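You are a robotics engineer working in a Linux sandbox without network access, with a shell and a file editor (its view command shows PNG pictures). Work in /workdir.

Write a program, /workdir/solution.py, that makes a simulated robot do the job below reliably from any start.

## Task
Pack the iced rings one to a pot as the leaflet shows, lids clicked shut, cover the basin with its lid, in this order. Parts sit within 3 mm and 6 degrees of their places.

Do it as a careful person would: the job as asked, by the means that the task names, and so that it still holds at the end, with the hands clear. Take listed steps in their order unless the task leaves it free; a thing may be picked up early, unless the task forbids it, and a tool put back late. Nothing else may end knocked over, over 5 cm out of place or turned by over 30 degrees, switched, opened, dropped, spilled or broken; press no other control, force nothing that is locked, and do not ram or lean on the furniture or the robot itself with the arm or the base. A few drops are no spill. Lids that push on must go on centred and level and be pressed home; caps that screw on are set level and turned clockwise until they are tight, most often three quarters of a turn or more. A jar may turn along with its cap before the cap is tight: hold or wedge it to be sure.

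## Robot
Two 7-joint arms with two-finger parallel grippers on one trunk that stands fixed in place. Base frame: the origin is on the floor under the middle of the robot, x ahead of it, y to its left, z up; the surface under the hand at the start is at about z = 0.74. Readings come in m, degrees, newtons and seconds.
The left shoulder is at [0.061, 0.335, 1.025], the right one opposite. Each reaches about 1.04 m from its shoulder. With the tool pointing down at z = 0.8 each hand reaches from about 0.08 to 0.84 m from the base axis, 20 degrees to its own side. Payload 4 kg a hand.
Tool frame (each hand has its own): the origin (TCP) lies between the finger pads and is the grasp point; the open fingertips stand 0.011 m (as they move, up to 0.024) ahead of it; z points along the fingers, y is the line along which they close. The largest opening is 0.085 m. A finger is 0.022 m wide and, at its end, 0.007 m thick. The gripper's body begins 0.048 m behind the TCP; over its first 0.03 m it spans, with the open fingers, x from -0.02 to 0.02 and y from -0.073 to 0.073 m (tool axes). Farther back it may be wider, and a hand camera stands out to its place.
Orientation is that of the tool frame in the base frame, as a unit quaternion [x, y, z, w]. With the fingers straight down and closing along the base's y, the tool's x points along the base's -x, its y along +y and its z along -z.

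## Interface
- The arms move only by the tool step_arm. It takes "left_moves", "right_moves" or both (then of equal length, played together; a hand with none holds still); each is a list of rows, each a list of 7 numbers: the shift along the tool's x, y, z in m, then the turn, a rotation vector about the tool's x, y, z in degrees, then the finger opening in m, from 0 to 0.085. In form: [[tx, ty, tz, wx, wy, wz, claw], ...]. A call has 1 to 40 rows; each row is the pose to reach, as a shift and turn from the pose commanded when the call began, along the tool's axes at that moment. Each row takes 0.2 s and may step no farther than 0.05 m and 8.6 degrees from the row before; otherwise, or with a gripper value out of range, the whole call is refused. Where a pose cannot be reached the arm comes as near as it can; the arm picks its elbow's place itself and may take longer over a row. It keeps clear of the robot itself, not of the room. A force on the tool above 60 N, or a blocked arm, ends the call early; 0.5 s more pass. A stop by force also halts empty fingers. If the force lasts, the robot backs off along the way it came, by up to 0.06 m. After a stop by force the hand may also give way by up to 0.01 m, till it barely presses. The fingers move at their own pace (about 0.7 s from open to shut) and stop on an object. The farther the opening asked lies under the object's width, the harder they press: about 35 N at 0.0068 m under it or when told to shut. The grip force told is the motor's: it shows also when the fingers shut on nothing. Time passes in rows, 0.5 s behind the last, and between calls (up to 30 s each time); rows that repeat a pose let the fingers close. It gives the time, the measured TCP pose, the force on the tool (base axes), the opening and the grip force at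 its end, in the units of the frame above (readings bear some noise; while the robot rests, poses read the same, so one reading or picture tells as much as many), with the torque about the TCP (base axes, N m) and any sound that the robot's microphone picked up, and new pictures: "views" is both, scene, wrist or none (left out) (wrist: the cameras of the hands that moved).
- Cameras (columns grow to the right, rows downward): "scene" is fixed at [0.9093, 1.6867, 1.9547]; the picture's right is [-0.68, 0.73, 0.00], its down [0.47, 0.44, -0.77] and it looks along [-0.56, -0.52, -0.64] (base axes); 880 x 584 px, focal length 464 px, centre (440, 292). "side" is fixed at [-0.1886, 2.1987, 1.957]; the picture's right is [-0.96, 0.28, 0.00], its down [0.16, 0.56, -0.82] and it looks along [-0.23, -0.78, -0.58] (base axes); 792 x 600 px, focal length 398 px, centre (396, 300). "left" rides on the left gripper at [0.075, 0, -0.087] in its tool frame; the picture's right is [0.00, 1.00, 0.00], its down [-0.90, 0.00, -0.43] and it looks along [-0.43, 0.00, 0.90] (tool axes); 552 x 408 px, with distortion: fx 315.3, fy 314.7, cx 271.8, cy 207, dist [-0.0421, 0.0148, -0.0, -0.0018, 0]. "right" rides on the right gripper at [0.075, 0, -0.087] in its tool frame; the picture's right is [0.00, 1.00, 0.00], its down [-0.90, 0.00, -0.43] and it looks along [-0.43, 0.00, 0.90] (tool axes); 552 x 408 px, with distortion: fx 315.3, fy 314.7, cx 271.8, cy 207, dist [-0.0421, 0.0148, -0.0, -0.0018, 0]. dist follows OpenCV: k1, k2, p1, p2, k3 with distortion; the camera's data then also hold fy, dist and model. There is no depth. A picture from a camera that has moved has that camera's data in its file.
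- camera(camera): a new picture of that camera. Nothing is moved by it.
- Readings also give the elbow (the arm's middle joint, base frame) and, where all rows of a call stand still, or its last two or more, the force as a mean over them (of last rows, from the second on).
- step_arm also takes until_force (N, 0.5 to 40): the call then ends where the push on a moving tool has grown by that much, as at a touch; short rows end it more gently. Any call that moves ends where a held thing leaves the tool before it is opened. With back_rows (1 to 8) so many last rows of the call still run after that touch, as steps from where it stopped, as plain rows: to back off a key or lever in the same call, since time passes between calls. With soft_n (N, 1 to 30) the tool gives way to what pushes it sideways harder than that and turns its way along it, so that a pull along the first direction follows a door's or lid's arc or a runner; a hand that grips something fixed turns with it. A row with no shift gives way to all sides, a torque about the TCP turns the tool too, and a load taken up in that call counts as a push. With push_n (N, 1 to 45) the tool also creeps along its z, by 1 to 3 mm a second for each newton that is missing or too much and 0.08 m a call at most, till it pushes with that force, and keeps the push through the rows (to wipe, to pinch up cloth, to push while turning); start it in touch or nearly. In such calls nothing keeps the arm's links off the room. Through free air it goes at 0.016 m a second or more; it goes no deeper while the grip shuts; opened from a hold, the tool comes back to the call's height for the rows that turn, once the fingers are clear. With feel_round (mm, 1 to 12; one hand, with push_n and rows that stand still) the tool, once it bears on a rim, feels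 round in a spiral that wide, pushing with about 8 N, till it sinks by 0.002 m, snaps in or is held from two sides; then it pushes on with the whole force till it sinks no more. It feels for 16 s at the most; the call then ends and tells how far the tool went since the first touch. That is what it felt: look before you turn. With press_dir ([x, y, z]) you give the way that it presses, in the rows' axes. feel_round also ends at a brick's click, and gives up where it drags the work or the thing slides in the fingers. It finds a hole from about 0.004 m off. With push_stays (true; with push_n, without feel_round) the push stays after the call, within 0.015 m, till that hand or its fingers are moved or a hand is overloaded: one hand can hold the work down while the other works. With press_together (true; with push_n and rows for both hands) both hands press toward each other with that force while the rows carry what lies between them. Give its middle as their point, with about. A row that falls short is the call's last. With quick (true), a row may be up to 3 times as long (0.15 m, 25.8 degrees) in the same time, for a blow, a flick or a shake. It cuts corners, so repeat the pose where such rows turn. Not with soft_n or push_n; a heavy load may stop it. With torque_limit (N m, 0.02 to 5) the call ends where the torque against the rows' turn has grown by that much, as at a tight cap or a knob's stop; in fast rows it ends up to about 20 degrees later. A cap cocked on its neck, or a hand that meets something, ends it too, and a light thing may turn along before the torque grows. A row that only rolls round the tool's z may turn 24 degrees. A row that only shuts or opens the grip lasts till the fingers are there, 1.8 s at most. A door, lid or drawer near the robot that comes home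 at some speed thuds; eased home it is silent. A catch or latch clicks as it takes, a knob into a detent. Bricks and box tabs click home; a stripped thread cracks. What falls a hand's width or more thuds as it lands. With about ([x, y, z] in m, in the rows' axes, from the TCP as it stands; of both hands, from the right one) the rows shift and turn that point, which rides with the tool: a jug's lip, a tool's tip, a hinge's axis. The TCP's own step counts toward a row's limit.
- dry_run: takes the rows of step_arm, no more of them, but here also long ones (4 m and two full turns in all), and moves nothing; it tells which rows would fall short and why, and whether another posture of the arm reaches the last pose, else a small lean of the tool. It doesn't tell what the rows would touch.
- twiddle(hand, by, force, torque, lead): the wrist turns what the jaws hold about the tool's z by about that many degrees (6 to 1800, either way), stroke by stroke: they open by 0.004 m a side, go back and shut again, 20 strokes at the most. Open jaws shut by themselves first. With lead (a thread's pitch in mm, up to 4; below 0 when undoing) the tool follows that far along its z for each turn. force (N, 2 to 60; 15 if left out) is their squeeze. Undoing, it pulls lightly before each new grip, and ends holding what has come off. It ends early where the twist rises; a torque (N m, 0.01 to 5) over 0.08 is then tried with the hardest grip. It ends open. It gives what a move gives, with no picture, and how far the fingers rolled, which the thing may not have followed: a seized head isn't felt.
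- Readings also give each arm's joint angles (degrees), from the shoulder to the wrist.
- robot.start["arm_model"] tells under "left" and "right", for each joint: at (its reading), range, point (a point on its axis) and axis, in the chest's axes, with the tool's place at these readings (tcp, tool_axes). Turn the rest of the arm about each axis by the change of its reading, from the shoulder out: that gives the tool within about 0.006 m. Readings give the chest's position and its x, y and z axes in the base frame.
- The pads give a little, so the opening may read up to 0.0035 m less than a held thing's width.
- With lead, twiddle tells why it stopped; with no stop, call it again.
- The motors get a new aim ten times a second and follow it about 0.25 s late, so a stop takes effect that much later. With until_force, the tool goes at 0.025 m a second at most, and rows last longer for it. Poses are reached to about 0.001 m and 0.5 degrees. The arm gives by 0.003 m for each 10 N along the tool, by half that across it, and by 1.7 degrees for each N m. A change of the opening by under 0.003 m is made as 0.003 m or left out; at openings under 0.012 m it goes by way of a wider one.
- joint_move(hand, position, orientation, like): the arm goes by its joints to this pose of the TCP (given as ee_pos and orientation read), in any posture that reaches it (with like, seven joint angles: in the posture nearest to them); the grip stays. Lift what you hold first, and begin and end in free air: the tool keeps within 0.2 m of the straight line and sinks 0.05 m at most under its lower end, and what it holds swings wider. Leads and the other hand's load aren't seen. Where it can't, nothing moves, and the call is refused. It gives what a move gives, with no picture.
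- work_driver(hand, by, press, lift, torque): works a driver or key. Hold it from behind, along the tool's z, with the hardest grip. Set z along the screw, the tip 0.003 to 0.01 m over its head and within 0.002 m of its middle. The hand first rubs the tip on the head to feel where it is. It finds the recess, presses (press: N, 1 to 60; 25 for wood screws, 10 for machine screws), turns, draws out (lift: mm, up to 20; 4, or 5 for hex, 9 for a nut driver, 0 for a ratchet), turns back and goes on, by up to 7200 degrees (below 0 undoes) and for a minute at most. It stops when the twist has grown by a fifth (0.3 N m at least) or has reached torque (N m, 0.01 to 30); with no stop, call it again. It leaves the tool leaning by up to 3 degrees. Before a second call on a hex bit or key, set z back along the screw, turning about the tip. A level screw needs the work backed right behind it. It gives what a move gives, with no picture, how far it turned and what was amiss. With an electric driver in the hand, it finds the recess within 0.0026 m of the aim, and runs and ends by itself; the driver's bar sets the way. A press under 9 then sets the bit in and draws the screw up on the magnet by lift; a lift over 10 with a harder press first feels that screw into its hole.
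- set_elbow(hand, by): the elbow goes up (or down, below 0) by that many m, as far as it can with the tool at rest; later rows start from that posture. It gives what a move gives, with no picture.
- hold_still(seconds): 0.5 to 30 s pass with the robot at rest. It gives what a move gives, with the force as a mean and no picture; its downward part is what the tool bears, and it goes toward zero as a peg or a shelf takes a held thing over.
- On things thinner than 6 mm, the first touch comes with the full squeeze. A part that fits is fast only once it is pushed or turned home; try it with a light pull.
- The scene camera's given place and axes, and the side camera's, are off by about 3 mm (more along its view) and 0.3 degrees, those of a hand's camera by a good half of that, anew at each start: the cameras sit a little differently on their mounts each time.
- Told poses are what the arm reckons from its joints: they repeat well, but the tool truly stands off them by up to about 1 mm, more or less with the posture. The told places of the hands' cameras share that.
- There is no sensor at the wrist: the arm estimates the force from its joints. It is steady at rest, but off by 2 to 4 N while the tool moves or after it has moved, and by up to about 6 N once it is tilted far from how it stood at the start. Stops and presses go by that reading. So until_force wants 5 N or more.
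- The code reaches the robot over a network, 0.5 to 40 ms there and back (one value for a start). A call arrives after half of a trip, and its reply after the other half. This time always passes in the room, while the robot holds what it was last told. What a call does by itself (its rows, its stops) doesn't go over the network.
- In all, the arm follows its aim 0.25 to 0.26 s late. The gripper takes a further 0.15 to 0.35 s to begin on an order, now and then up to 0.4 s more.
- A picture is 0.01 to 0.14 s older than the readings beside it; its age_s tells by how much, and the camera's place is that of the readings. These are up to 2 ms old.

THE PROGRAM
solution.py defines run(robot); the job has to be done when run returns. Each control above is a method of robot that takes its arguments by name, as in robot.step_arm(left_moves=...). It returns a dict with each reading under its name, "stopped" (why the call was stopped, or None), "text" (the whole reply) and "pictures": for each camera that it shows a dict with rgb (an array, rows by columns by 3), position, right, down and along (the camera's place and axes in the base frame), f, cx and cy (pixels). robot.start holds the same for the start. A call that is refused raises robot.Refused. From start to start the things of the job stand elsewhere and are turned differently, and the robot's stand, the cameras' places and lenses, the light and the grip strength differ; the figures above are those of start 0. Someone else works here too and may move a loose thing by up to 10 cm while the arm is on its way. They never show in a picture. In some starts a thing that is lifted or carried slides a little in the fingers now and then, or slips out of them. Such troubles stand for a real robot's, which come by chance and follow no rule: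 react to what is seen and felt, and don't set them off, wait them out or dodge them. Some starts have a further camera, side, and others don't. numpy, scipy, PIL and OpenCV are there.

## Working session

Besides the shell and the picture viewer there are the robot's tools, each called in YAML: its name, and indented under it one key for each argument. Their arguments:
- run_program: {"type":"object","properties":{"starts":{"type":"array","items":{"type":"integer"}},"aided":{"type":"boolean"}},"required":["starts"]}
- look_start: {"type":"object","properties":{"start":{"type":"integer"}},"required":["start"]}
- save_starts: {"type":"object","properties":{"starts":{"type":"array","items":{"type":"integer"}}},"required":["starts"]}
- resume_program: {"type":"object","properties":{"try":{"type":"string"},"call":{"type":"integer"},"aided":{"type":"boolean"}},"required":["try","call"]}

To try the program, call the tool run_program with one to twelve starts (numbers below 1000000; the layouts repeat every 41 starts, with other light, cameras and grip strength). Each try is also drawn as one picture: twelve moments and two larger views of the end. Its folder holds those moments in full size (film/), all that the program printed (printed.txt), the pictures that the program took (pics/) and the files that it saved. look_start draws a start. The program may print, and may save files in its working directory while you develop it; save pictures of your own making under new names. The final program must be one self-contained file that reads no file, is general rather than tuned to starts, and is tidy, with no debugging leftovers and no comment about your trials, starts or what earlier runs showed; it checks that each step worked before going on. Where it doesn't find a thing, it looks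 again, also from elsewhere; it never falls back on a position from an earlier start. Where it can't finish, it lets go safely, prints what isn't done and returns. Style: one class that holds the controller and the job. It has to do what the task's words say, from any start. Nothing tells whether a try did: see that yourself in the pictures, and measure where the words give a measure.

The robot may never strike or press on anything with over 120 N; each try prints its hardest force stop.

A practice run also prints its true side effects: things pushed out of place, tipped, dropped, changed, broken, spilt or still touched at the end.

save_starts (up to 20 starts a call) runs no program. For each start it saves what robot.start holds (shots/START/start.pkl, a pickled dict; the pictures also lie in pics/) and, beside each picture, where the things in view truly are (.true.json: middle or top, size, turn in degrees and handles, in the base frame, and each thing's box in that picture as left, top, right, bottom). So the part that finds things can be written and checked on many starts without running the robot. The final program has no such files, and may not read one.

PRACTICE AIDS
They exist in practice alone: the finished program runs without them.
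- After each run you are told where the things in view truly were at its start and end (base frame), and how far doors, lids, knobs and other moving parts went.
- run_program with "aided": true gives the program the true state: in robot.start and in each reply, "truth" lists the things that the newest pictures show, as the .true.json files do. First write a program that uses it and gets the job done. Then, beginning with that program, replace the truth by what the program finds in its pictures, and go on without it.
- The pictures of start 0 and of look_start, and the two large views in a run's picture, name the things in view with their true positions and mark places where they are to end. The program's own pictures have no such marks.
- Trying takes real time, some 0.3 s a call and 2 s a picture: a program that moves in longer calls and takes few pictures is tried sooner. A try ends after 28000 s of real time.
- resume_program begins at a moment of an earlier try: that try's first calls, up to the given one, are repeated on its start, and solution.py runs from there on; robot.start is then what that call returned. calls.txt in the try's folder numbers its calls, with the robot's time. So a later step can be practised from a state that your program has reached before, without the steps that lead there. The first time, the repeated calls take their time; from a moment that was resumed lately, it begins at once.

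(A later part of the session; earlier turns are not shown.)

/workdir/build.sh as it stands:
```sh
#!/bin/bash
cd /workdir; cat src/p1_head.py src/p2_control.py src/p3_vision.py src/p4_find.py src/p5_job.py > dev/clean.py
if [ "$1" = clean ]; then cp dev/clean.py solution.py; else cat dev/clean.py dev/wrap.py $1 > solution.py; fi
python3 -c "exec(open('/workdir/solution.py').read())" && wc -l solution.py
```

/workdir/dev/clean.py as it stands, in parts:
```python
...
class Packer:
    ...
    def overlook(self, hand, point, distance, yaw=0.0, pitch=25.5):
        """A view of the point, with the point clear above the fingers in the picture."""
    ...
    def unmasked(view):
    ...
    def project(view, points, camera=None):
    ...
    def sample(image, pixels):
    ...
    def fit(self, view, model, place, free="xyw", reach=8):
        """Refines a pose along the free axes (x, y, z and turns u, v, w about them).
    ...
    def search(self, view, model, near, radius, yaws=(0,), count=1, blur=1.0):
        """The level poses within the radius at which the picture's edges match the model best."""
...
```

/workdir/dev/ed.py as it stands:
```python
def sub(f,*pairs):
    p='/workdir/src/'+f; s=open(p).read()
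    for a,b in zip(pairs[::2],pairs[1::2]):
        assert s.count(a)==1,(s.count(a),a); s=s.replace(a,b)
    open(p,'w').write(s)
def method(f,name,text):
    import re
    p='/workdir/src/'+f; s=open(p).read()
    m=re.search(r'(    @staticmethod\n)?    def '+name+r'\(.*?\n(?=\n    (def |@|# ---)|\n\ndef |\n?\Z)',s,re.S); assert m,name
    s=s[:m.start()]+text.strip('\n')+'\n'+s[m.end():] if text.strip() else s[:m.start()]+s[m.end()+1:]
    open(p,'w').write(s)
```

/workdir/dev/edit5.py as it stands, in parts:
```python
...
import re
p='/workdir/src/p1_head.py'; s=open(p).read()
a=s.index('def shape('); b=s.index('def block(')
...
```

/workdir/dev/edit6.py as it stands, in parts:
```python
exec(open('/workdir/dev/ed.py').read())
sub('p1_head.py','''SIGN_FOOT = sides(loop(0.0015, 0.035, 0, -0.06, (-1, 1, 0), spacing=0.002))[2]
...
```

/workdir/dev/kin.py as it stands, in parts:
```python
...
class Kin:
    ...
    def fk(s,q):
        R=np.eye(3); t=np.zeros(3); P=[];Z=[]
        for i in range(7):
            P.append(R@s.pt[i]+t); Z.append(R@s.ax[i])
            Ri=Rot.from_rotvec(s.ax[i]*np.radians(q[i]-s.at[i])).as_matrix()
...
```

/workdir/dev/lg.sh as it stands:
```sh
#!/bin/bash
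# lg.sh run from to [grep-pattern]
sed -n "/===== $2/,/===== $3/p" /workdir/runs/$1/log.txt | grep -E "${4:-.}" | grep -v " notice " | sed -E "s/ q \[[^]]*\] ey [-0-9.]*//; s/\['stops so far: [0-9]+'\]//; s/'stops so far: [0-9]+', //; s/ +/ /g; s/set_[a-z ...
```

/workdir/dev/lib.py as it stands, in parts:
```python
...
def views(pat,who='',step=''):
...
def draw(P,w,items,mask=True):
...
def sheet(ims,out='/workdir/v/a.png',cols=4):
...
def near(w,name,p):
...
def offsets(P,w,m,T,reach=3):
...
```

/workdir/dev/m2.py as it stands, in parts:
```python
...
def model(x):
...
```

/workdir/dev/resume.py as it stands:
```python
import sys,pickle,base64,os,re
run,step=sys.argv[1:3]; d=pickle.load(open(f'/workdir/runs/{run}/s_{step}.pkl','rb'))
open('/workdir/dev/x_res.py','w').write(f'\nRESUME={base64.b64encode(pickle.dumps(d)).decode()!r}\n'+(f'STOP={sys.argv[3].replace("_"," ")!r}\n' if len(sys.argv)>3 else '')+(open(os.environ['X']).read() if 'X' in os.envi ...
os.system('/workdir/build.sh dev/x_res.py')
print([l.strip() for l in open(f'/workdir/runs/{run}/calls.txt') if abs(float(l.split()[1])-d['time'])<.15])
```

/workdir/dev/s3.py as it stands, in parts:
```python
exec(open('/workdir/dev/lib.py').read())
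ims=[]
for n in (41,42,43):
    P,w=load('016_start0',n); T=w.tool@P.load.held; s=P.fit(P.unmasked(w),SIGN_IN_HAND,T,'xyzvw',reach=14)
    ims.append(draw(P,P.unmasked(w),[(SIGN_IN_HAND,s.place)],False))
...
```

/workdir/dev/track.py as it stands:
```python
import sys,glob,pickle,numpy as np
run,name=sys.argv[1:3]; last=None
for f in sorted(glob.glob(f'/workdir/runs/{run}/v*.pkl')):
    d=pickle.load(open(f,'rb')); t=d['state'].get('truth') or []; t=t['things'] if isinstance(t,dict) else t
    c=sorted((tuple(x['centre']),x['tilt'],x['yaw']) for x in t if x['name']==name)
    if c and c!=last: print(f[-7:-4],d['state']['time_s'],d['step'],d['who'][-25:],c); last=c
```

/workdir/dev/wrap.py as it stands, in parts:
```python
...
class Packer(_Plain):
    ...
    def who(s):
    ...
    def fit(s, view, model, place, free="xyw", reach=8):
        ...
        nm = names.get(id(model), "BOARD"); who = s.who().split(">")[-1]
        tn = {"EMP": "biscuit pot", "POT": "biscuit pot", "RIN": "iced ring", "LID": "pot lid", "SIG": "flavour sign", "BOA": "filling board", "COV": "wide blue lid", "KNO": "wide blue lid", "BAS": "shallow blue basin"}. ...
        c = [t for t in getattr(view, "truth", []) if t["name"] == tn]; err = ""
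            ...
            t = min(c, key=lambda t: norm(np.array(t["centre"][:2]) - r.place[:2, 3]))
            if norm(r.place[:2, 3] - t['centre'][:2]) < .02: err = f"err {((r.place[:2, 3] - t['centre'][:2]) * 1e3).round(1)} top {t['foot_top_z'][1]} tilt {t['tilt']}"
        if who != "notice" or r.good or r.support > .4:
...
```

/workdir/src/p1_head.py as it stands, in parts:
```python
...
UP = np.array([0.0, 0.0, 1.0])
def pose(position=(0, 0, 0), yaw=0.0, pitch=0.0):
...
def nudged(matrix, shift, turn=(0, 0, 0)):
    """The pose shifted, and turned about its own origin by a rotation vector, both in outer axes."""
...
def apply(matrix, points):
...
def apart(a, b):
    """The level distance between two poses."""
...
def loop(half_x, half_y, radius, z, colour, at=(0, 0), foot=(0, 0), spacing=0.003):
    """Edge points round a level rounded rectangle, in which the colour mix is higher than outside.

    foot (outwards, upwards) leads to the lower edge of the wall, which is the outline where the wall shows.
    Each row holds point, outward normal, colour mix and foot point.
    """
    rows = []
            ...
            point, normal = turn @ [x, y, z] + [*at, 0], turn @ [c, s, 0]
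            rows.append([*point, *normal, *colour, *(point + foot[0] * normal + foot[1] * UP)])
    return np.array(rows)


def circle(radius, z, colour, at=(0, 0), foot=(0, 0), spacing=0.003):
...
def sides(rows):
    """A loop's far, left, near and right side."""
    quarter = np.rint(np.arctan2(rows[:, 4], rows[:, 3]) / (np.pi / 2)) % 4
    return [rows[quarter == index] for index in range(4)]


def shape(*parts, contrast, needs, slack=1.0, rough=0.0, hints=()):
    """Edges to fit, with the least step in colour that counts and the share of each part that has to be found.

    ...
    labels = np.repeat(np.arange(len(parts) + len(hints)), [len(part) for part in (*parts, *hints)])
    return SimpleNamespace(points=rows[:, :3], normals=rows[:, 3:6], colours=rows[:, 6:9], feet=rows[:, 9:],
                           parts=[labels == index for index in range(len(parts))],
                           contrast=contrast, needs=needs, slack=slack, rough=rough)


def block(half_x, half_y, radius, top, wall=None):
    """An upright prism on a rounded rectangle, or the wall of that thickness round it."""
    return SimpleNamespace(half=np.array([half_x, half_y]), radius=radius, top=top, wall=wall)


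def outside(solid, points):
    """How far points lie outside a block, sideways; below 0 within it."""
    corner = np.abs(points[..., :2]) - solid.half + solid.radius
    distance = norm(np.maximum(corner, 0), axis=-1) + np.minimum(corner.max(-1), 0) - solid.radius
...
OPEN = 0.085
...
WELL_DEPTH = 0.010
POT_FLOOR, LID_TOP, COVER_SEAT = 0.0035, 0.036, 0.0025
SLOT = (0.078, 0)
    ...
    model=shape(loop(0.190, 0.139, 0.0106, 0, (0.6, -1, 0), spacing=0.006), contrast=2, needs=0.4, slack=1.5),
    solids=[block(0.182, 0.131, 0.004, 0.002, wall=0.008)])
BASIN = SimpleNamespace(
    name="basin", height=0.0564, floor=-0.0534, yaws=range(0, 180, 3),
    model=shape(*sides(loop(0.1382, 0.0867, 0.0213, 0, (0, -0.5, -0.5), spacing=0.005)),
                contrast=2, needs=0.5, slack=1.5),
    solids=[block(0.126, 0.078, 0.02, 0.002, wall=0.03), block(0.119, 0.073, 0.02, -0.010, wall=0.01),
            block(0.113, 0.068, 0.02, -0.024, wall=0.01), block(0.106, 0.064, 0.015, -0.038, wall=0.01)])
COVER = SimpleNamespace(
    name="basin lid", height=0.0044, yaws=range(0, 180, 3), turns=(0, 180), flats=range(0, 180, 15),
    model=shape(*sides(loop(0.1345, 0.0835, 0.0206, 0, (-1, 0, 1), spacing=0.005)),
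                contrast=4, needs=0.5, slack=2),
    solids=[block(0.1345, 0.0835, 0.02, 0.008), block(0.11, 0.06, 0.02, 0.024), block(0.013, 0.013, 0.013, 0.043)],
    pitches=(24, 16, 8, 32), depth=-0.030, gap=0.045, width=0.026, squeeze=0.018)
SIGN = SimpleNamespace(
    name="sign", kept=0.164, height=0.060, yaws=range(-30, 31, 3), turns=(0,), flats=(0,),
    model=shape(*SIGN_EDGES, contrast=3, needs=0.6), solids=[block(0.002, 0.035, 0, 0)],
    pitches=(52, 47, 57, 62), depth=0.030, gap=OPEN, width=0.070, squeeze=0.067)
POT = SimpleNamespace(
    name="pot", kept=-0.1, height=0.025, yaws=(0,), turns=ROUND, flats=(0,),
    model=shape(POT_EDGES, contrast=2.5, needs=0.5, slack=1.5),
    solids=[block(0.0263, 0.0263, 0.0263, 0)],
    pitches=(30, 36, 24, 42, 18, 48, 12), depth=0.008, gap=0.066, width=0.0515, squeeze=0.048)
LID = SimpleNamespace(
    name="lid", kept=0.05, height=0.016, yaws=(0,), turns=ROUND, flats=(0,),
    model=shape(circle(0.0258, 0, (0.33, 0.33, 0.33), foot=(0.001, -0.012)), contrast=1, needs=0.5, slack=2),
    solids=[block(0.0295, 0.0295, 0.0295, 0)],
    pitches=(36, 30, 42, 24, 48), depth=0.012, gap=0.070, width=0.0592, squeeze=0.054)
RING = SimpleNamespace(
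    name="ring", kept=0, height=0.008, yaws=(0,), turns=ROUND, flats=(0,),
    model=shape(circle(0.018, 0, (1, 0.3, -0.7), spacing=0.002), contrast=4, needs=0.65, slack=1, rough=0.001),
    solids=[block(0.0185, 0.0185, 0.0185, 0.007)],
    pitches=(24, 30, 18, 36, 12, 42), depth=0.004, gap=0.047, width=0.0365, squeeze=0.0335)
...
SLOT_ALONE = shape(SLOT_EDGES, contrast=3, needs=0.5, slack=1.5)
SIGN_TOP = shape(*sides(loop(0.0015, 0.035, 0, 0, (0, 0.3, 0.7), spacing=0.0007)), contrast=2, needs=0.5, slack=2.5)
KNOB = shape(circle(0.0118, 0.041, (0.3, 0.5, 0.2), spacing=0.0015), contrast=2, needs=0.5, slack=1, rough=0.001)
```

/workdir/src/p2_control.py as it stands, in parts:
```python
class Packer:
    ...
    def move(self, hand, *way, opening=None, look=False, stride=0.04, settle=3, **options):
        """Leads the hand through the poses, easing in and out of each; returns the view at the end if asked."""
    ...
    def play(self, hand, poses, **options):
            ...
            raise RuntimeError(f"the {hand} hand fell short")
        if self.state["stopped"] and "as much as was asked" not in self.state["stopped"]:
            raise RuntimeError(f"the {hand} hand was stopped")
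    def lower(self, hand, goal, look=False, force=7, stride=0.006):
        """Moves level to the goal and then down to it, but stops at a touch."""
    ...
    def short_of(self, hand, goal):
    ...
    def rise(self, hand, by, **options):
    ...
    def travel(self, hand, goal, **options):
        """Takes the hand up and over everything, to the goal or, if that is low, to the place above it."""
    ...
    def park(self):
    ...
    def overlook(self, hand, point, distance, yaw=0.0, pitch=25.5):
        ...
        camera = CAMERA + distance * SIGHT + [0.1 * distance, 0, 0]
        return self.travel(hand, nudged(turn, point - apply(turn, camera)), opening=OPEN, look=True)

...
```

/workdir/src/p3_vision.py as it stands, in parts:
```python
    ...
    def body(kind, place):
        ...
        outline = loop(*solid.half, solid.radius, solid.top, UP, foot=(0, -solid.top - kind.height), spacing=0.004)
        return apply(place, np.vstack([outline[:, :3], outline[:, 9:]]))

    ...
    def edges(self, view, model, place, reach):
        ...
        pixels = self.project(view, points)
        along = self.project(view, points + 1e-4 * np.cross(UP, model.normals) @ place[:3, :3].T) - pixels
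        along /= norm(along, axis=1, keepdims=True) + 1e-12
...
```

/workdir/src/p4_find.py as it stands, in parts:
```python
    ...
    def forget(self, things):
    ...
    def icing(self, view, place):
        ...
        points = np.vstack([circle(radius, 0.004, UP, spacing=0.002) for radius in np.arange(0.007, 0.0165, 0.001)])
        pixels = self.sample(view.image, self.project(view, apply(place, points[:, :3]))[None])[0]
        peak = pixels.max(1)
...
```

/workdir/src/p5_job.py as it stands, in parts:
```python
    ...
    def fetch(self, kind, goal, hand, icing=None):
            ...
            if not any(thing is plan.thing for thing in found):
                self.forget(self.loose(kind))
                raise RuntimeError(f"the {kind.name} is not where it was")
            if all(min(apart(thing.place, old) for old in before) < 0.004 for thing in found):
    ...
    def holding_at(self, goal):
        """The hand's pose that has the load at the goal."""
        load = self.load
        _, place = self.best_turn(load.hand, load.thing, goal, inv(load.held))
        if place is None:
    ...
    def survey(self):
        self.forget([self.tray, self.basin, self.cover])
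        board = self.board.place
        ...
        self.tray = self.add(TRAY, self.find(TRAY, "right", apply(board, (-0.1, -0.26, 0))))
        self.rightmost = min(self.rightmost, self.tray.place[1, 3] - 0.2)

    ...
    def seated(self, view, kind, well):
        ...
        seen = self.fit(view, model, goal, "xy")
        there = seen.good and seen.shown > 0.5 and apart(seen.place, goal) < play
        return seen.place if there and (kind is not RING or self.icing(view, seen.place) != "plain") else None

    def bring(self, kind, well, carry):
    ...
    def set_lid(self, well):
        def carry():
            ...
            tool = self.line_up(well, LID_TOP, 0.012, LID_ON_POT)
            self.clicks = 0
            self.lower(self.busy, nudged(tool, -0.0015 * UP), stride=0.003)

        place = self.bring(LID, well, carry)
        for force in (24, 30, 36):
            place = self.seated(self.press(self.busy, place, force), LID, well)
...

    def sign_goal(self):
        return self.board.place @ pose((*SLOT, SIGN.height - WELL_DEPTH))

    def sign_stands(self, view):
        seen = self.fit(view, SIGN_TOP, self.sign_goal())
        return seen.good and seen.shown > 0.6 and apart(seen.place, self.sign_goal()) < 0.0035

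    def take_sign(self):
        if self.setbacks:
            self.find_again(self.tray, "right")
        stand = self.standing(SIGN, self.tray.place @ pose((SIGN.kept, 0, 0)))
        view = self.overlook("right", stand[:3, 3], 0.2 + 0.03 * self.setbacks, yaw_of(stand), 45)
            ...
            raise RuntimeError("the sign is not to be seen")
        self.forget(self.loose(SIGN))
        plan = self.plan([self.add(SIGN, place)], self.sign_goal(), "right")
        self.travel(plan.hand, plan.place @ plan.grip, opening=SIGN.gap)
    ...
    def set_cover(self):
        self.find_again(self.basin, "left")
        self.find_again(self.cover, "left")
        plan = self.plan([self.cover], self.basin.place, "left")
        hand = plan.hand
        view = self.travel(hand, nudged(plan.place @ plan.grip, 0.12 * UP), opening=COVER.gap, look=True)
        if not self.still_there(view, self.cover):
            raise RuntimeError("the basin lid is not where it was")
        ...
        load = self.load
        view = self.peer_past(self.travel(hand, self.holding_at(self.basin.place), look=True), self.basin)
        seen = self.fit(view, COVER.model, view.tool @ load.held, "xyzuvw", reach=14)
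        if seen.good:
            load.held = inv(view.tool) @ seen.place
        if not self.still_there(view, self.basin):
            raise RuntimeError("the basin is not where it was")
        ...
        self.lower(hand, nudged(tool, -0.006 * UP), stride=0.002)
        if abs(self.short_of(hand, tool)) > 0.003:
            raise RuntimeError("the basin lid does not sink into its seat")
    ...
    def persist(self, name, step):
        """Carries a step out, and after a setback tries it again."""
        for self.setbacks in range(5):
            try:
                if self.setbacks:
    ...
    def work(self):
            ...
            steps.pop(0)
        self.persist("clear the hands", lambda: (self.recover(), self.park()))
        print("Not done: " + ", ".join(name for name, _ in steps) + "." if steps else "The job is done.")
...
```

```bash
cd /workdir; cat > dev/s4.py <<'E'
exec(open('/workdir/dev/lib.py').read())
ims=[]
for pat in ('016_start0','018_start1','018_start2'):
  for P,w in views(pat,'take_sign|set_sign>overlook|set_sign>take|aim_sign|set_sign>lower',step='sign'):
    t=near(w,'flavour sign',np.zeros(3))
    if not t or t['tilt']>1: continue
    T=pose([*t['centre'][:2],t['foot_top_z'][1]],t['yaw']+90)
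    s=P.fit(P.unmasked(w),SIGN_TOP,T,'xyw',reach=5); T=s.place if s.good else T
    ys=np.arange(.04,-.04,-.0002); zs=np.arange(.005,-.065,-.0002)
    g=np.stack([np.full((len(zs),len(ys)),-.0015),*np.meshgrid(ys,zs)],-1)
    im=P.sample(w.rgb,P.project(w,apply(T,g.reshape(-1,3)).reshape(g.shape)))
    for k in range(25,350,50): im[k,::8]=255
    for k in range(0,400,50): im[::8,k]=255
    cv2.putText(im,w.name[:7],(5,20),0,0.6,(255,0,0),2); ims.append(im)
sheet(ims[:12],cols=4)
E
python3 dev/s4.py
```

```text
(no output)
```

View /workdir/v/a.png

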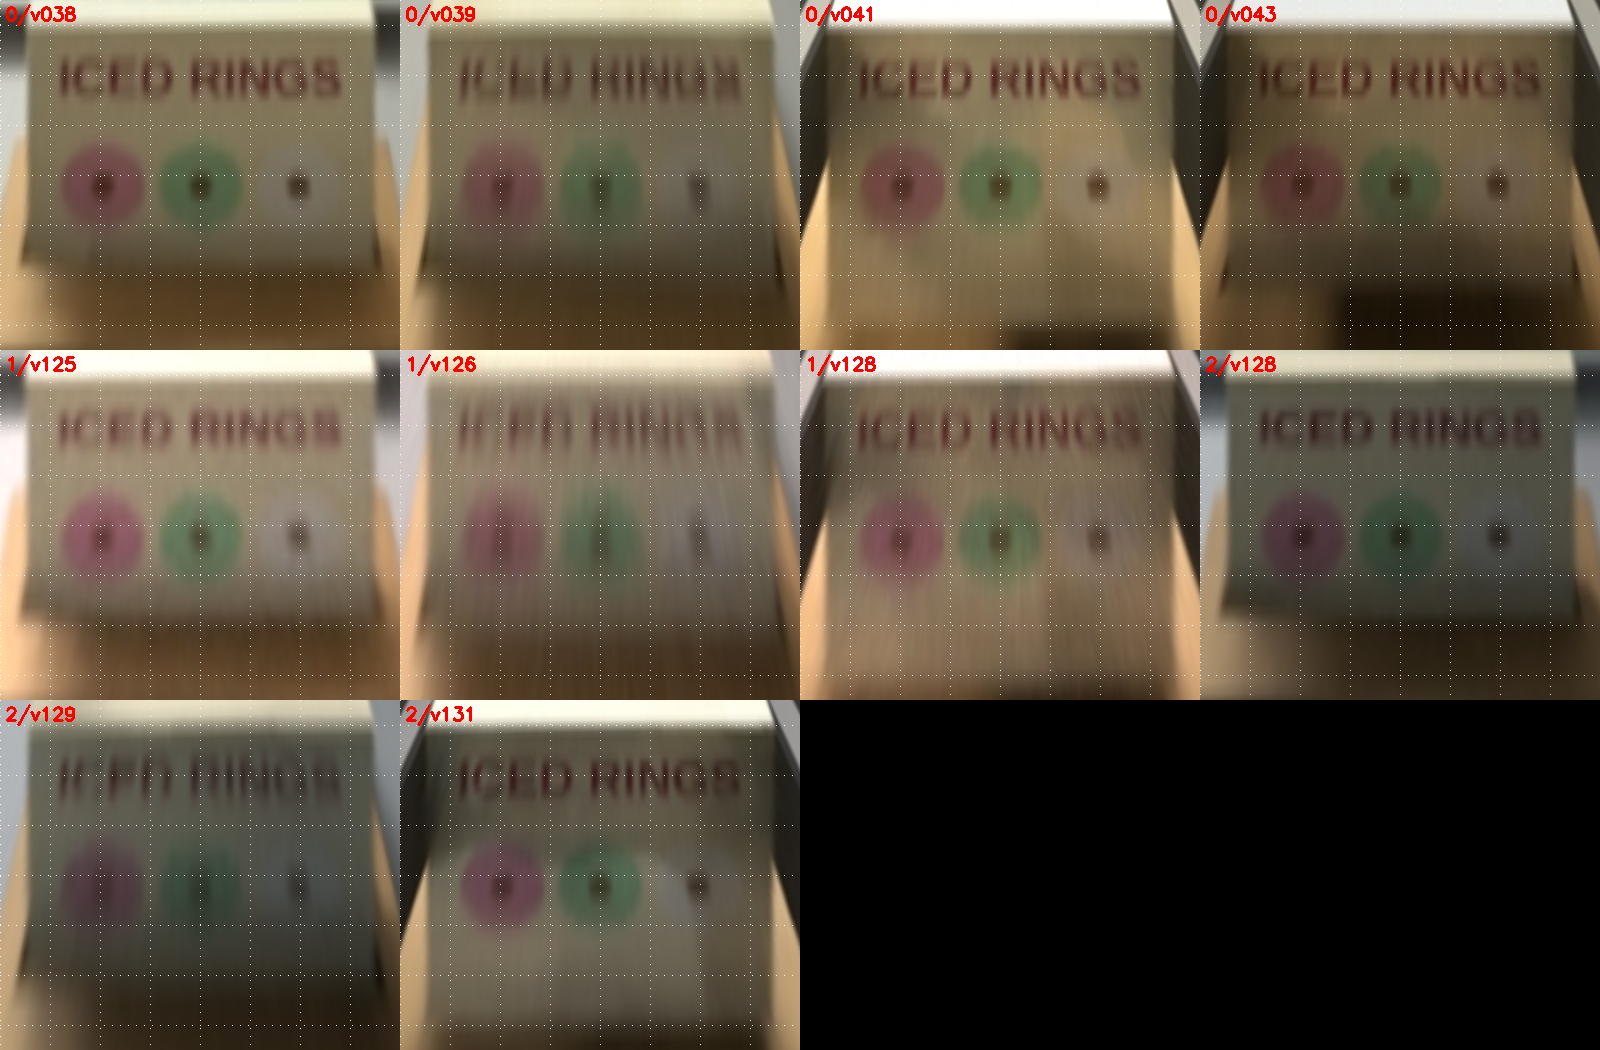

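```bash
cd /workdir; cat > dev/edit7.py <<'E'
exec(open('/workdir/dev/ed.py').read())
sub('p1_head.py',
'''    Each row holds point, outward normal, colour mix and foot point.
''','''    Each row holds five vectors: point, foot point, outward normal, tangent and colour mix.
''',
'''            rows.append([*point, *normal, *colour, *(point + foot[0] * normal + foot[1] * UP)])
''','''            rows.append([point, point + foot[0] * normal + foot[1] * UP, normal, np.cross(UP, normal), colour])
''',
'''    quarter = np.rint(np.arctan2(rows[:, 4], rows[:, 3]) / (np.pi / 2)) % 4
    return [rows[quarter == index] for index in range(4)]
''','''    quarter = np.rint(np.arctan2(rows[:, 2, 1], rows[:, 2, 0]) / (np.pi / 2)) % 4
    return [rows[quarter == index] for index in range(4)]


def upright(rows):
    """Level edges stood up to face the robot, so that their x points up."""
    return np.concatenate([apply(pose(pitch=90), rows[:, :4]), rows[:, 4:]], axis=1)
''',
'''    return SimpleNamespace(points=rows[:, :3], normals=rows[:, 3:6], colours=rows[:, 6:9], feet=rows[:, 9:],
                           parts=''','''    return SimpleNamespace(**dict(zip(("points", "feet", "normals", "tangents", "colours"), rows.swapaxes(0, 1))),
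                           parts=''',
'def block(half_x, half_y, radius, top, wall=None):','def block(half_x, half_y, radius, top, wall=None, at=(0, 0)):',
'radius=radius, top=top, wall=wall)','radius=radius, top=top, wall=wall, at=at)',
'np.abs(points[..., :2]) - solid.half','np.abs(points[..., :2] - solid.at) - solid.half',
'solids=[block(0.182, 0.131, 0.004, 0.002, wall=0.008)])','solids=[block(0.182, 0.131, 0.004, 0.002, wall=0.008), block(0.011, 0.045, 0, 0.008, at=(0.164, 0))])',
'solids=[block(0.002, 0.035, 0, 0)],','solids=[block(0.003, 0.035, 0, 0)],',
'0.0035, 0.036, 0.0025','0.0035, 0.036, -0.001',
'''SIGN_TOP = shape(*sides(loop(0.0015, 0.035, 0, 0, (0, 0.3, 0.7), spacing=0.0007)), contrast=2, needs=0.5, slack=2.5)
''','''SIGN_TOP = sides(loop(0.0015, 0.035, 0, 0, (0, 0.3, 0.7), spacing=0.001))
SIGN_FACE = shape(SIGN_TOP[2], *[upright(circle(0.0083, 0.0015, colour, at=(-0.0322, y), spacing=0.001))
                                 for y, colour in ((0.0195, (0.6, -1, 0.4)), (0, (-1, 1, 0)))],
                  hints=SIGN_TOP[1::2], contrast=1, needs=0.5, slack=1.5)
''',
'contrast=1, needs=0.5, slack=2),\n    solids=[block(0.0295','contrast=1, needs=0.6, slack=2),\n    solids=[block(0.0295')
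sub('p3_vision.py','np.vstack([outline[:, :3], outline[:, 9:]])','np.vstack(outline[:, :2])',
'1e-4 * np.cross(UP, model.normals) @ place','1e-4 * model.tangents @ place')
sub('p4_find.py','apply(place, points[:, :3]))[None]','apply(place, points[:, 0]))[None]')
sub('p2_control.py','''        if self.state["stopped"] and "as much as was asked" not in self.state["stopped"]:''',
'''        if self.state["stopped"] and "push_n" not in options and "as much as was asked" not in self.state["stopped"]:''')
method('p5_job.py','recover','''
    def put_back(self):
        if self.load:
            hand, source = self.load.hand, self.load.source
            self.travel(hand, source)
            self.lower(hand, source)
            self.release()

    def recover(self):
        """Frees the hand and takes it up; only the sign, which cannot stand by itself, stays in the fingers."""
        self.forget(self.loose(POT) + self.loose(LID) + self.loose(RING))
        if self.busy and not self.load:
            self.move(self.busy, self.tool(self.busy), opening=min(OPEN, self.state[self.busy + "_width"] + 0.01))
        if self.load and self.load.thing.kind is not SIGN:
            self.put_back()
        if self.busy:
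            self.travel(self.busy, self.aim[self.busy])
''')
sub('p5_job.py','''                self.forget(self.loose(kind))
                raise''','''                raise''',
'''        self.forget([self.tray, self.basin, self.cover])''','''        self.things = [self.board]''',
'''        self.rightmost = min(''','''        self.add(SIGN, self.sign_home())
        self.rightmost = min(''',
'''        there = seen.good and seen.shown > 0.5 and apart(seen.place, goal) < play
        return seen.place if there and (kind is not RING or self.icing(view, seen.place) != "plain") else None
''','''        if seen.good and seen.shown > 0.5 and apart(seen.place, goal) < play:
            return seen.place if kind is not RING or self.icing(view, seen.place) != "plain" else None
        return goal if kind is LID and self.clicks else None
''',
'''            self.clicks = 0
''','',
'''        place = self.bring(LID, well, carry)
        for force in (24, 30, 36):''','''        self.clicks = self.clicks if self.setbacks else 0
        place = self.bring(LID, well, carry)
        for force in (16, 24, 32):''',
'''    def sign_goal(self):''','''    def sign_home(self):
        return self.standing(SIGN, self.tray.place @ pose((SIGN.kept, 0, 0)))

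    def sign_goal(self):''',
'stand = self.standing(SIGN, self.tray.place @ pose((SIGN.kept, 0, 0)))','stand = self.sign_home()',
'''        self.forget(self.loose(SIGN))
        plan = self.plan([self.add(SIGN, place)],''','''        seen = self.fit(view, SIGN_FACE, place, "xyvw")
        self.forget(self.loose(SIGN))
        plan = self.plan([self.add(SIGN, seen.place if seen.good else place)],''',
'range(5):\n            try','range(7):\n            try',
'lambda: (self.recover(), self.park())','lambda: (self.put_back(), self.park())')
method('p5_job.py','sign_stands','''
    def sign_stands(self, view):
        seen = self.fit(view, SIGN_FACE, self.sign_goal(), "xyvw")
        return seen.good and seen.shown > 0.6 and apart(seen.place @ pose((0, 0, -0.05)), self.sign_goal()) < 0.002
''')
method('p5_job.py','aim_sign','''
    def see_sign(self, view):
        """Notes how the sign sits in the fingers."""
        seen = self.fit(self.unmasked(view), SIGN_FACE, view.tool @ self.load.held, "xyzvw", reach=14)
        if seen.good:
            self.load.held = inv(view.tool) @ seen.place

    def aim_sign(self):
        """Holds the sign just beyond its slot, where both show; returns the hand's pose that has it in the slot."""
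        load = self.load
        beyond = self.sign_goal() @ pose((0.005, 0, WELL_DEPTH + 0.004))
        view = self.lower(load.hand, beyond @ inv(load.held), look=True)
        self.see_sign(view)
        slot = self.fit(self.unobstructed(view), SLOT_ALONE, self.board.place, reach=5)
        if slot.good and slot.shown > 0.5:
            self.shift(self.board, slot.place)
        return self.sign_goal() @ inv(load.held)
''')
method('p5_job.py','set_sign','''
    def insert_sign(self):
        hand = self.load.hand
        view = self.travel(hand, nudged(self.holding_at(self.sign_goal()), (-0.06, 0, 0)), look=True)
        self.see_sign(view)
        if not self.still_there(view, self.board):
            self.find_again(self.board, hand)
        self.travel(hand, self.holding_at(self.sign_goal()))
        for offset in (0, 0, -0.0006, 0.0006, -0.0012, 0.0012):
            tool = nudged(self.aim_sign(), (offset, 0, 0))
            self.lower(hand, nudged(tool, -0.002 * UP), stride=0.002, force=6)
            if self.short_of(hand, tool) < 0.004:
                return
            self.rise(hand, 0.008)
        raise RuntimeError("the sign does not go into its slot")

    def set_sign(self):
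        if self.load or not (self.setbacks and self.sign_stands(self.inspect(SLOT))):
            if not self.load:
                self.take_sign()
            self.insert_sign()
            if not self.sign_stands(self.release()):
                raise RuntimeError("the sign does not stand in its slot")
        self.add(SIGN, self.sign_goal(), well=SLOT)
''')
sub('p5_job.py','''        seen = self.fit(view, COVER.model, view.tool @ load.held, "xyzuvw", reach=14)
        if seen.good:
            load.held = inv(view.tool) @ seen.place
''','','''        load = self.load
        view = self.peer_past''','''        view = self.peer_past''',
'if abs(self.short_of(hand, tool)) > 0.003:','if abs(self.short_of(hand, tool)) > 0.002:')
sub('p2_control.py','''        return self.travel(hand, nudged(turn, point - apply(turn, camera)), opening=OPEN, look=True)''',
'''        opening = None if self.load and self.load.hand == hand else OPEN
        return self.travel(hand, nudged(turn, point - apply(turn, camera)), opening=opening, look=True)''')
E
python3 dev/edit7.py; ./build.sh; cat > dev/s5.py <<'E'
exec(open('/workdir/dev/lib.py').read())
for pat in ('016_start0','018_start1','018_start2','018_start23'):
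  for i,(P,w) in enumerate(views(pat,'take_sign>overlook|set_sign>overlook|aim_sign|set_sign>lower|set_sign>travel|release',step='sign')):
    t=near(w,'flavour sign',np.zeros(3))
    if not t or i>9: continue
    if P.load:
        if i<2 or not 'H' in globals(): H=P.load.held
        T=w.tool@H; s=P.fit(P.unmasked(w),SIGN_FACE,T,'xyzvw',reach=14); H=inv(w.tool)@s.place if s.good else H
    else:
        T=P.sign_goal() if 'release' in w.who else P.spot(w,SIGN,P.sign_home(),.03); s=P.fit(w,SIGN_FACE,T,'xyvw')
    print(w.name[:8],w.who[-22:].ljust(22),round(s.support,2),'tilt',t['tilt'],np.degrees(np.arcsin(s.place[0,2])).round(1),'err',((apply(s.place,[0,0,-.03])-t['centre'])*1e3).round(1),'d',((s.place-T)[:3,3]*1e3).round(1))
E
python3 dev/s5.py
```

```text
1150 solution.py
0/v038 s t_sign>overlook>travel 1.0 tilt 0 -0.0 err [0.3 0.4 0. ] d [-0.1 -0.   0. ]
0/v040 s set_sign>travel        1.0 tilt 0 0.1 err [-0.   0.3 -1.1] d [-0.3  0.2 -0.6]
0/v041 s set_sign>lower         1.0 tilt 0 -0.1 err [ 0.3  0.2 -0.5] d [ 0.  -0.1  0.2]
0/v043 s set_sign>lower         1.0 tilt 0 -0.2 err [ 0.4 -0.  -0.5] d [0.1 0.1 0.2]
0/v044 s set_sign>release>rise  1.0 tilt 0 0.2 err [-0.  -0.1  0. ] d [-0.3  0.2  0. ]
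1/v125 s e_sign>overlook>travel 1.0 tilt 0 -0.2 err [ 2.3 -0.3  0. ] d [0.6 0.  0. ]
1/v127 s set_sign>travel        1.0 tilt 0 0.5 err [1.7 0.1 0.2] d [ 0.3  0.3 -0.2]
1/v128 s et_sign>aim_sign>lower 1.0 tilt 0 0.2 err [ 2.3  0.8 -0.2] d [-0.1  0.   0.1]
1/v129 s set_sign>release>rise  1.0 tilt 0 -0.3 err [1.3 1.1 0. ] d [-0.1  0.2  0. ]
2/v128 s e_sign>overlook>travel 1.0 tilt 0 -0.1 err [-0.4 -0.1  0. ] d [0.1 0.  0. ]
2/v130 s set_sign>travel        1.0 tilt 0 -0.0 err [-0.1  0.  -0.9] d [ 0.5 -0.1 -0.6]
2/v131 s et_sign>aim_sign>lower 1.0 tilt 0 0.1 err [-0.7 -1.  -0.5] d [-0.3 -0.1  0.3]
2/v132 s set_sign>release>rise  0.98 tilt 0 0.2 err [-0.6 -0.7  0. ] d [-0.3 -0.3  0. ]
23/v125  e_sign>overlook>travel 1.0 tilt 6 5.3 err [-0.3  0.2  0.1] d [-0.  -0.1  0. ]
23/v127  set_sign>travel        1.0 tilt 6 5.6 err [-0.2 -0.3 -0.7] d [ 0.   0.1 -1. ]
23/v128  et_sign>aim_sign>lower 1.0 tilt 6 6.1 err [ 0.  -0.2 -0.8] d [ 0.4  0.3 -0.3]
23/v129  et_sign>aim_sign>lower 1.0 tilt 7 7.3 err [-0.4  0.1 -0.4] d [ 0.5 -0.5  0.4]
23/v130  et_sign>aim_sign>lower 1.0 tilt 6 6.1 err [-0.1  0.6 -0.5] d [-0.4  0.4  0.7]
23/v131  et_sign>aim_sign>lower 0.0 tilt 13 -1.2 err [-0.4 -0.4 -1.1] d [-6.  -0.2 14.6]
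23/v132  et_sign>aim_sign>lower 0.17 tilt 13 2.0 err [ 0.8 -0.7  0.5] d [-3.3 -1.  16. ]
23/v133  et_sign>aim_sign>lower 0.06 tilt 14 -8.5 err [ 3.2 -0.4 -0.1] d [-7. -1. 15.]
23/v134  et_sign>aim_sign>lower 0.44 tilt 14 -8.3 err [ 2.4 -1.9  3.6] d [-7.1 -2.  17.9]
23/v135  et_sign>aim_sign>lower 0.23 tilt 14 2.1 err [ 0.6 -1.7 -1.1] d [-4.1 -2.5 14.2]
```

```bash
cd /workdir; python3 dev/resume.py 018_start23 set_the_sign_up
```

```text
1152 solution.py
['288 841.4 s step_arm']
```

resume_program:
  try: "018_start23"
  call: 288
  aided: true

```text
start 23: the program ran to its end; ended at 931 s after 28 calls; force stops 0; side effects: none; picture: runs/019_start23/film.png
truly, at the start (base frame, m): filling board middle [0.777, 0.121, 0.748], turned -89.0 degrees; biscuit pot middle [0.509, -0.105, 0.756], turned -87.0 degrees; iced ring middle [0.606, 0.506, 0.75], turned 105.0 degrees; biscuit pot middle [0.513, -0.191, 0.756], turned -87.0 degrees; iced ring middle [0.722, 0.475, 0.75], turned 155.0 degrees; biscuit pot middle [0.518, -0.277, 0.756], turned -87.0 degrees; iced ring middle [0.657, 0.52, 0.75], turned -155.0 degrees; biscuit pot middle [0.588, -0.101, 0.756], turned -87.0 degrees; iced ring middle [0.571, 0.435, 0.75], turned -105.0 degrees; biscuit pot middle [0.592, -0.187, 0.756], turned -87.0 degrees; iced ring middle [0.707, 0.533, 0.75], turned -55.0 degrees; biscuit pot middle [0.597, -0.273, 0.756], turned -87.0 degrees; iced ring middle [0.621, 0.448, 0.75], turned -5.0 degrees; flavour sign middle [0.813, -0.175, 0.774], turned -87.0 degrees; pot lid middle [0.667, -0.097, 0.752], turned -87.0 degrees; pot lid middle [0.671, -0.183, 0.752], turned -87.0 degrees
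truly, at the end (base frame, m): filling board middle [0.777, 0.121, 0.748], turned -89.0 degrees; biscuit pot middle [0.807, 0.121, 0.759], turned -86.0 degrees; iced ring middle [0.805, 0.201, 0.758], turned 39.0 degrees; biscuit pot middle [0.809, 0.041, 0.759], turned -75.0 degrees; biscuit pot middle [0.726, 0.199, 0.759], turned -56.0 degrees; biscuit pot middle [0.727, 0.121, 0.759], turned -75.0 degrees; iced ring middle [0.726, 0.2, 0.758], turned -106.0 degrees; biscuit pot middle [0.728, 0.041, 0.759], turned -75.0 degrees; biscuit pot middle [0.807, 0.201, 0.759], turned -63.0 degrees; flavour sign middle [0.855, 0.122, 0.777], turned -89.0 degrees; pot lid middle [0.809, 0.041, 0.774], turned -85.0 degrees; pot lid middle [0.808, 0.121, 0.775], turned -68.0 degrees; pot lid middle [0.727, 0.121, 0.774], turned -36.0 degrees; pot lid middle [0.728, 0.041, 0.775], turned -29.0 degrees; pot lid middle [0.807, 0.201, 0.775], turned -63.0 degrees; pot lid middle [0.726, 0.199, 0.774], turned -25.0 degrees
The job is done.
```

```bash
cd /workdir; W=190 dev/lg.sh 019_start23 "set the sign" "clear the hands" "fit|insert_sign>lower|l lower|take n|!!"; python3 dev/track.py 019_start23 "wide blue lid"; python3 dev/track.py 019_start23 "shallow blue basin"; ls runs/019_start23/v*.pkl | tail -1; python3 - <<'E'
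exec(open('/workdir/dev/lib.py').read())
P,w=load('018_start23',6); print(near(w,'wide blue lid',np.zeros(3)),near(w,'shallow blue basin',np.zeros(3)))
ims=[]
for P,w in views('019_start23',step='cover'):
    ims.append(draw(P,w,[])); print(w.name,len(w.truth),[x for x in w.truth if 'blue' in x['name']])
sheet(ims[-6:],cols=3)
E
```

```text
 fit SIGN spot ok sup 1.00 sh 1.00 [ 0.8174 -0.1745 0.8042] y3.0 d [-0.9 0.2 0.2] err [2.4 0.5] top 0.804 tilt 6
 fit SIGN_FACE take_sign ok sup 1.00 sh 1.00 [ 0.8174 -0.1747 0.804 ] y3.2 d [-0. -0.2 0. ] err [2.4 0.3] top 0.804 tilt 6
 fit SIGN take ok sup 1.00 sh 1.00 [ 0.8181 -0.1747 0.804 ] y3.1 d [ 0.8 -0. 0. ] err [3.1 0.3] top 0.804 tilt 6
 854.3 r take_sign>take n3 p [ 0.8109 -0.1751 0.7933] y3 pi47 e [-0.1 -0.1 0.1] 0.2 F [-0.4, -0.3, 1.5] w 0.07 9.8 
 fit SIGN_FACE see_sign ok sup 1.00 sh 1.00 [0.7945 0.1224 0.8778] y1.2 d [ 0.1 0.3 -0.8] err [0.5 0.4] top 0.879 tilt 1
 fit BOARD still_there ok sup 1.00 sh 0.52 [0.7768 0.121 0.757 ] y1.0 d [ 0.6 -0.1 0. ] err [-0.2 0. ] top 0.757 tilt 0
 fit SIGN_FACE see_sign ok sup 1.00 sh 1.00 [0.8601 0.1225 0.8207] y1.1 d [ 0. 0.1 -0.3] err [0.1 0.5] top 0.821 tilt 0
 fit SLOT_ALONE aim_sign ok sup 1.00 sh 0.54 [0.7765 0.1208 0.757 ] y1.1 d [-0.3 -0.2 0. ] 
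 871.5 r insert_sign>lower n21 p [0.8486 0.1217 0.7958] y1 pi52 e [ 0.3 -0.2 1.1] 0.2 F [-0.4, 0.9, 3.0] w 0.07 9.8 
 fit SIGN_FACE sign_stands ok sup 1.00 sh 1.00 [0.8549 0.1222 0.807 ] y1.0 d [ 0.4 -0.2 0. ] err [-0.1 0.2] top 0.807 tilt 0
 fit BASIN spot ok sup 1.00 sh 1.00 [0.6379 0.4836 0.7966] y14.5 d [-0.2 -0.2 0.2] 
 fit COVER spot ok sup 1.00 sh 1.00 [0.5577 0.1355 0.7452] y89.8 d [ 0.2 -0.1 0.8] 
 fit COVER still_there ok sup 1.00 sh 0.72 [0.5578 0.136 0.7444] y89.8 d [0.1 0.5 0. ] 
 fit COVER take ok sup 1.00 sh 0.54 [0.5577 0.1362 0.7444] y89.9 d [-0.1 0.1 0. ] 
 905.3 l take n3 p [0.556 0.1393 0.8006] y-60 pi24 e [0.1 0. 0.3] 0.1 F [-1.2, 1.2, 0.3] w 0.0264 31.2 
 fit BASIN still_there ok sup 1.00 sh 0.30 [0.6387 0.4841 0.7964] y14.4 d [0.8 0.5 0. ] 
 fit KNOB set_cover ok sup 0.92 sh 1.00 [0.6391 0.4849 0.7954] y14.4 d [0.4 0.8 0. ] 
runs/019_start23/v013.pkl
{'name': 'wide blue lid', 'centre': [0.559, 0.135, 0.764], 'size': [0.27, 0.168, 0.048], 'yaw': -90.0, 'tilt': 0, 'foot_top_z': [0.74, 0.788], 'handles': [[0.559, 0.135, 0.781]]} {'name': 'shallow blue basin', 'centre': [0.639, 0.484, 0.769], 'size': [0.203, 0.33, 0.058], 'yaw': 105.0, 'tilt': 0, 'foot_top_z': [0.74, 0.798]}
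23/v006 cover the basin 16 []
23/v007 cover the basin 16 []
23/v008 cover the basin 16 []
23/v009 cover the basin 16 []
23/v010 cover the basin 16 []
23/v011 cover the basin 16 []
23/v012 cover the basin 16 []
23/v013 cover the basin 16 []
```

View /workdir/v/a.png

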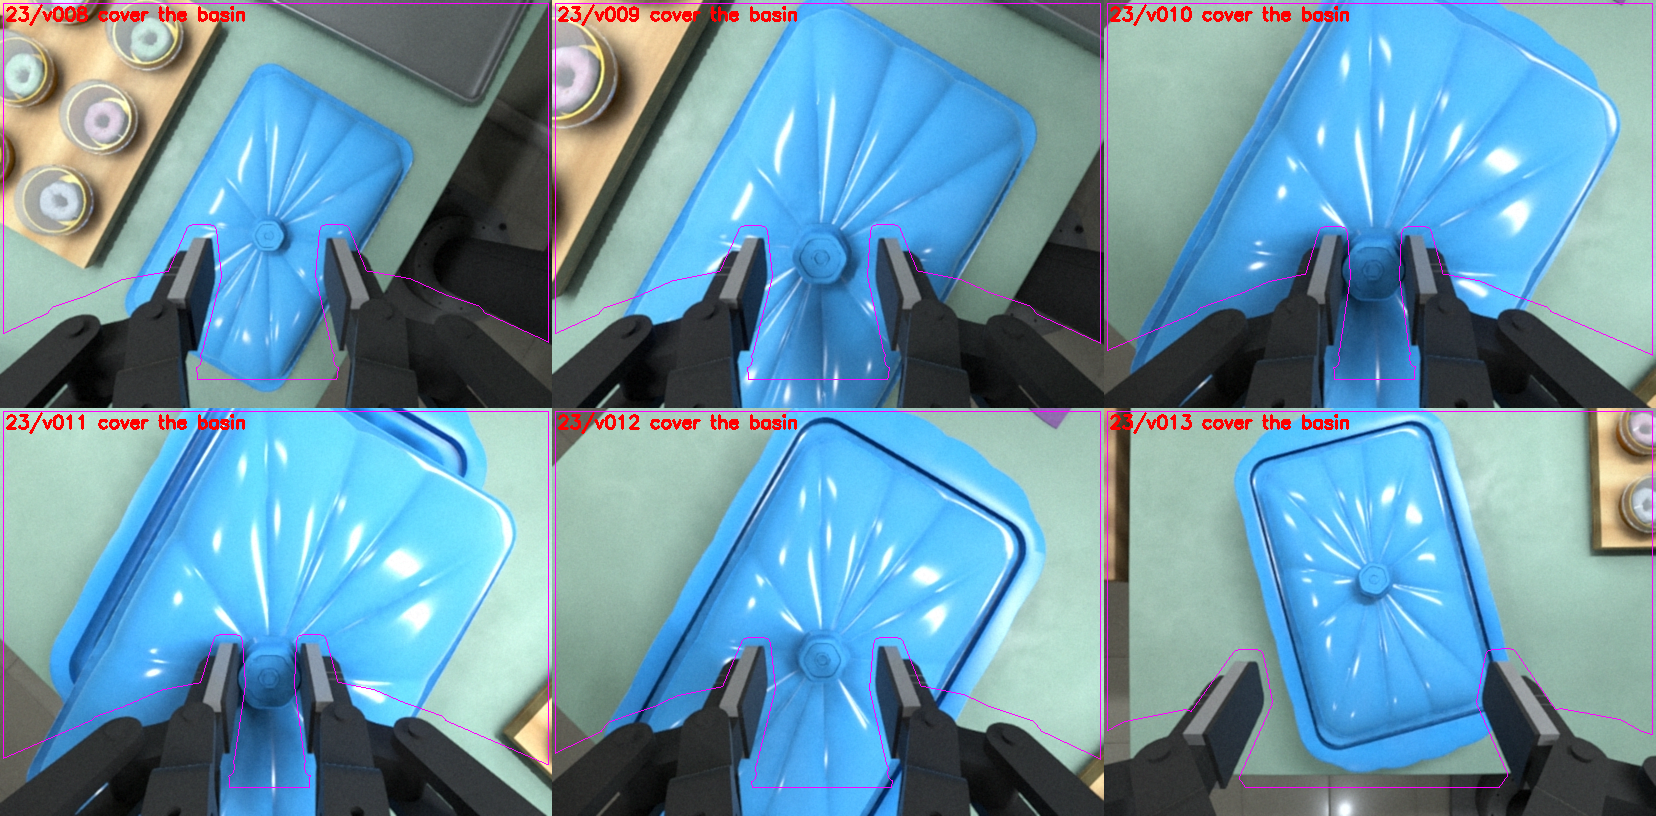

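```bash
cd /workdir; cat > dev/edit8.py <<'E'
exec(open('/workdir/dev/ed.py').read())
method('p5_job.py','set_cover','''
    def see_knob(self):
        """The basin lid's pose if it lies on the basin, and whether it sits in its seat there."""
        goal = nudged(self.basin.place, COVER_SEAT * UP)
        view = self.overlook("left", goal[:3, 3], 0.38, pitch=24)
        seat = self.fit(view, BASIN.model, self.basin.place, reach=5)
        for guess in [goal] + self.search(view, KNOB, goal, 0.1, count=3):
            knob = self.fit(view, KNOB, nudged(goal, (guess - goal)[:3, 3]), "xy")
            if knob.good:
                return knob.place, seat.good and apart(knob.place, seat.place) < 0.003
        return None, False

    def uncover(self, place):
        """Takes a basin lid that lies askew back to the table."""
        plan = self.plan([self.add(COVER_ASKEW, place)], self.cover.place, "left")
        self.forget([plan.thing])
        self.travel(plan.hand, plan.place @ plan.grip, opening=COVER.gap)
        self.take(plan, "xy")
        self.load.source = self.holding_at(self.cover.place)
        self.put_back()

    def set_cover(self):
        if self.setbacks:
            place, sits = self.see_knob()
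            if sits:
                return
            if place is not None:
                self.uncover(place)
        self.find_again(self.cover, "left")
        plan = self.plan([self.cover], self.basin.place, "left")
        hand = plan.hand
        self.find_again(self.basin, hand)
        view = self.travel(hand, nudged(plan.place @ plan.grip, 0.12 * UP), opening=COVER.gap, look=True)
        if not self.still_there(view, self.cover):
            raise RuntimeError("the basin lid is not where it was")
        self.take(plan, "xyw")
        view = self.peer_past(self.travel(hand, self.holding_at(self.basin.place), look=True), self.basin)
        if not self.still_there(view, self.basin):
            raise RuntimeError("the basin is not where it was")
        tool = self.holding_at(nudged(self.basin.place, COVER_SEAT * UP))
        self.travel(hand, tool)
        self.lower(hand, nudged(tool, 0.008 * UP))
        self.lower(hand, nudged(tool, -0.004 * UP), stride=0.002)
        if abs(self.short_of(hand, tool)) > 0.002:
            raise RuntimeError("the basin lid does not sink into its seat")
        self.release()
        if not self.see_knob()[1]:
            raise RuntimeError("the basin lid does not sit in its seat")
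''')
sub('p5_job.py','''        self.find_again(self.cover, "left")
        plan = self.plan([self.cover], self.basin.place, "left")
        hand = plan.hand
        self.find_again(self.basin, hand)
''','''        self.find_again(self.basin, "left")
        self.find_again(self.cover, "left")
        plan = self.plan([self.cover], self.basin.place, "left")
        hand = plan.hand
''')
p='/workdir/src/p1_head.py'; s=open(p).read()
s=s.rstrip('\n')+'\nCOVER_ASKEW = SimpleNamespace(**{**vars(COVER), "model": KNOB, "depth": -0.034})\n\n\n'; open(p,'w').write(s)
E
python3 dev/edit8.py; ./build.sh; python3 - <<'E'
exec(open('/workdir/dev/lib.py').read())
for r,n in (('019_start23',13),('016_start0',53),('019_start23',6),('018_start1',130),('018_start2',133)):
    P,w=load(r,n); s=P.fit(w,BASIN.model,P.basin.place,reach=5); print(r,w.who,s.support,s.shown,(s.place-P.basin.place)[:3,3]*1e3,np.round(offsets(P,w,BASIN.model,s.place),1))
    g=nudged(P.basin.place,COVER_SEAT*UP)
    for q in [g]+P.search(w,KNOB,g,.1,count=3):
        k=P.fit(w,KNOB,q,'xy'); print('   ',round(k.support,2),(k.place-g)[:2,3]*1e3)
E
```

```text
1177 solution.py
019_start23 set_cover>overlook>travel 1.0 0.9285714285714286 [-0.6907  0.0106  0.    ] [ 1.  -0.4  0.1  1.  -0.3  0.1  1.  -0.6  0.1  1.  -0.3  0.1]
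    0.92 [0.393  0.8229]
    0.4 [ 47.3797 -24.356 ]
    0.33 [ 25.8372 -39.9827]
    0.46 [  8.2877 -36.214 ]
016_start0 set_cover>overlook>travel 0.8076923076923077 0.9880952380952381 [ 1.0153 -0.2304  0.    ] [ 1.  -0.1  0.1  1.   0.1  0.3  1.  -0.2  0.3  0.9  0.6  1.1]
    0.96 [ 2.403  -0.6174]
    0.96 [ 2.4078 -0.6182]
    0.35 [ 44.5603 -40.6258]
    0.48 [-37.6823  44.6018]
019_start23 set_cover>find_again>find>overlook>travel 1.0 1.0 [-0.2242 -0.1804  0.    ] [ 1.   0.   0.1  1.   0.1  0.2  1.  -0.   0.1  1.   0.1  0.1]
    0.21 [-7.5486  0.4441]
    0.88 [-76.8275   8.2402]
    0.42 [ 63.5681 -17.9755]
    0.31 [ 7.6584 86.3906]
018_start1 set_cover>find_again>find>overlook>travel 1.0 1.0 [ 0.3412 -0.1098  0.    ] [ 1.   0.1  0.2  1.  -0.1  0.4  1.   0.1  0.1  1.  -0.   0.2]
    0.0 [0. 0.]
    0.92 [37.5404 51.8002]
    0.25 [-94.2092  10.2283]
    0.23 [-77.3707  58.3364]
018_start2 set_cover>find_again>find>overlook>travel 1.0 1.0 [ 3.1084 -0.3206  0.    ] [1.  0.1 0.2 1.  0.2 0.7 1.  0.1 0.1 1.  0.1 0.1]
    0.0 [0. 0.]
    0.96 [19.4981 63.2293]
    1.0 [-30.6394 -21.2857]
    0.31 [-89.2696 -64.4843]
```

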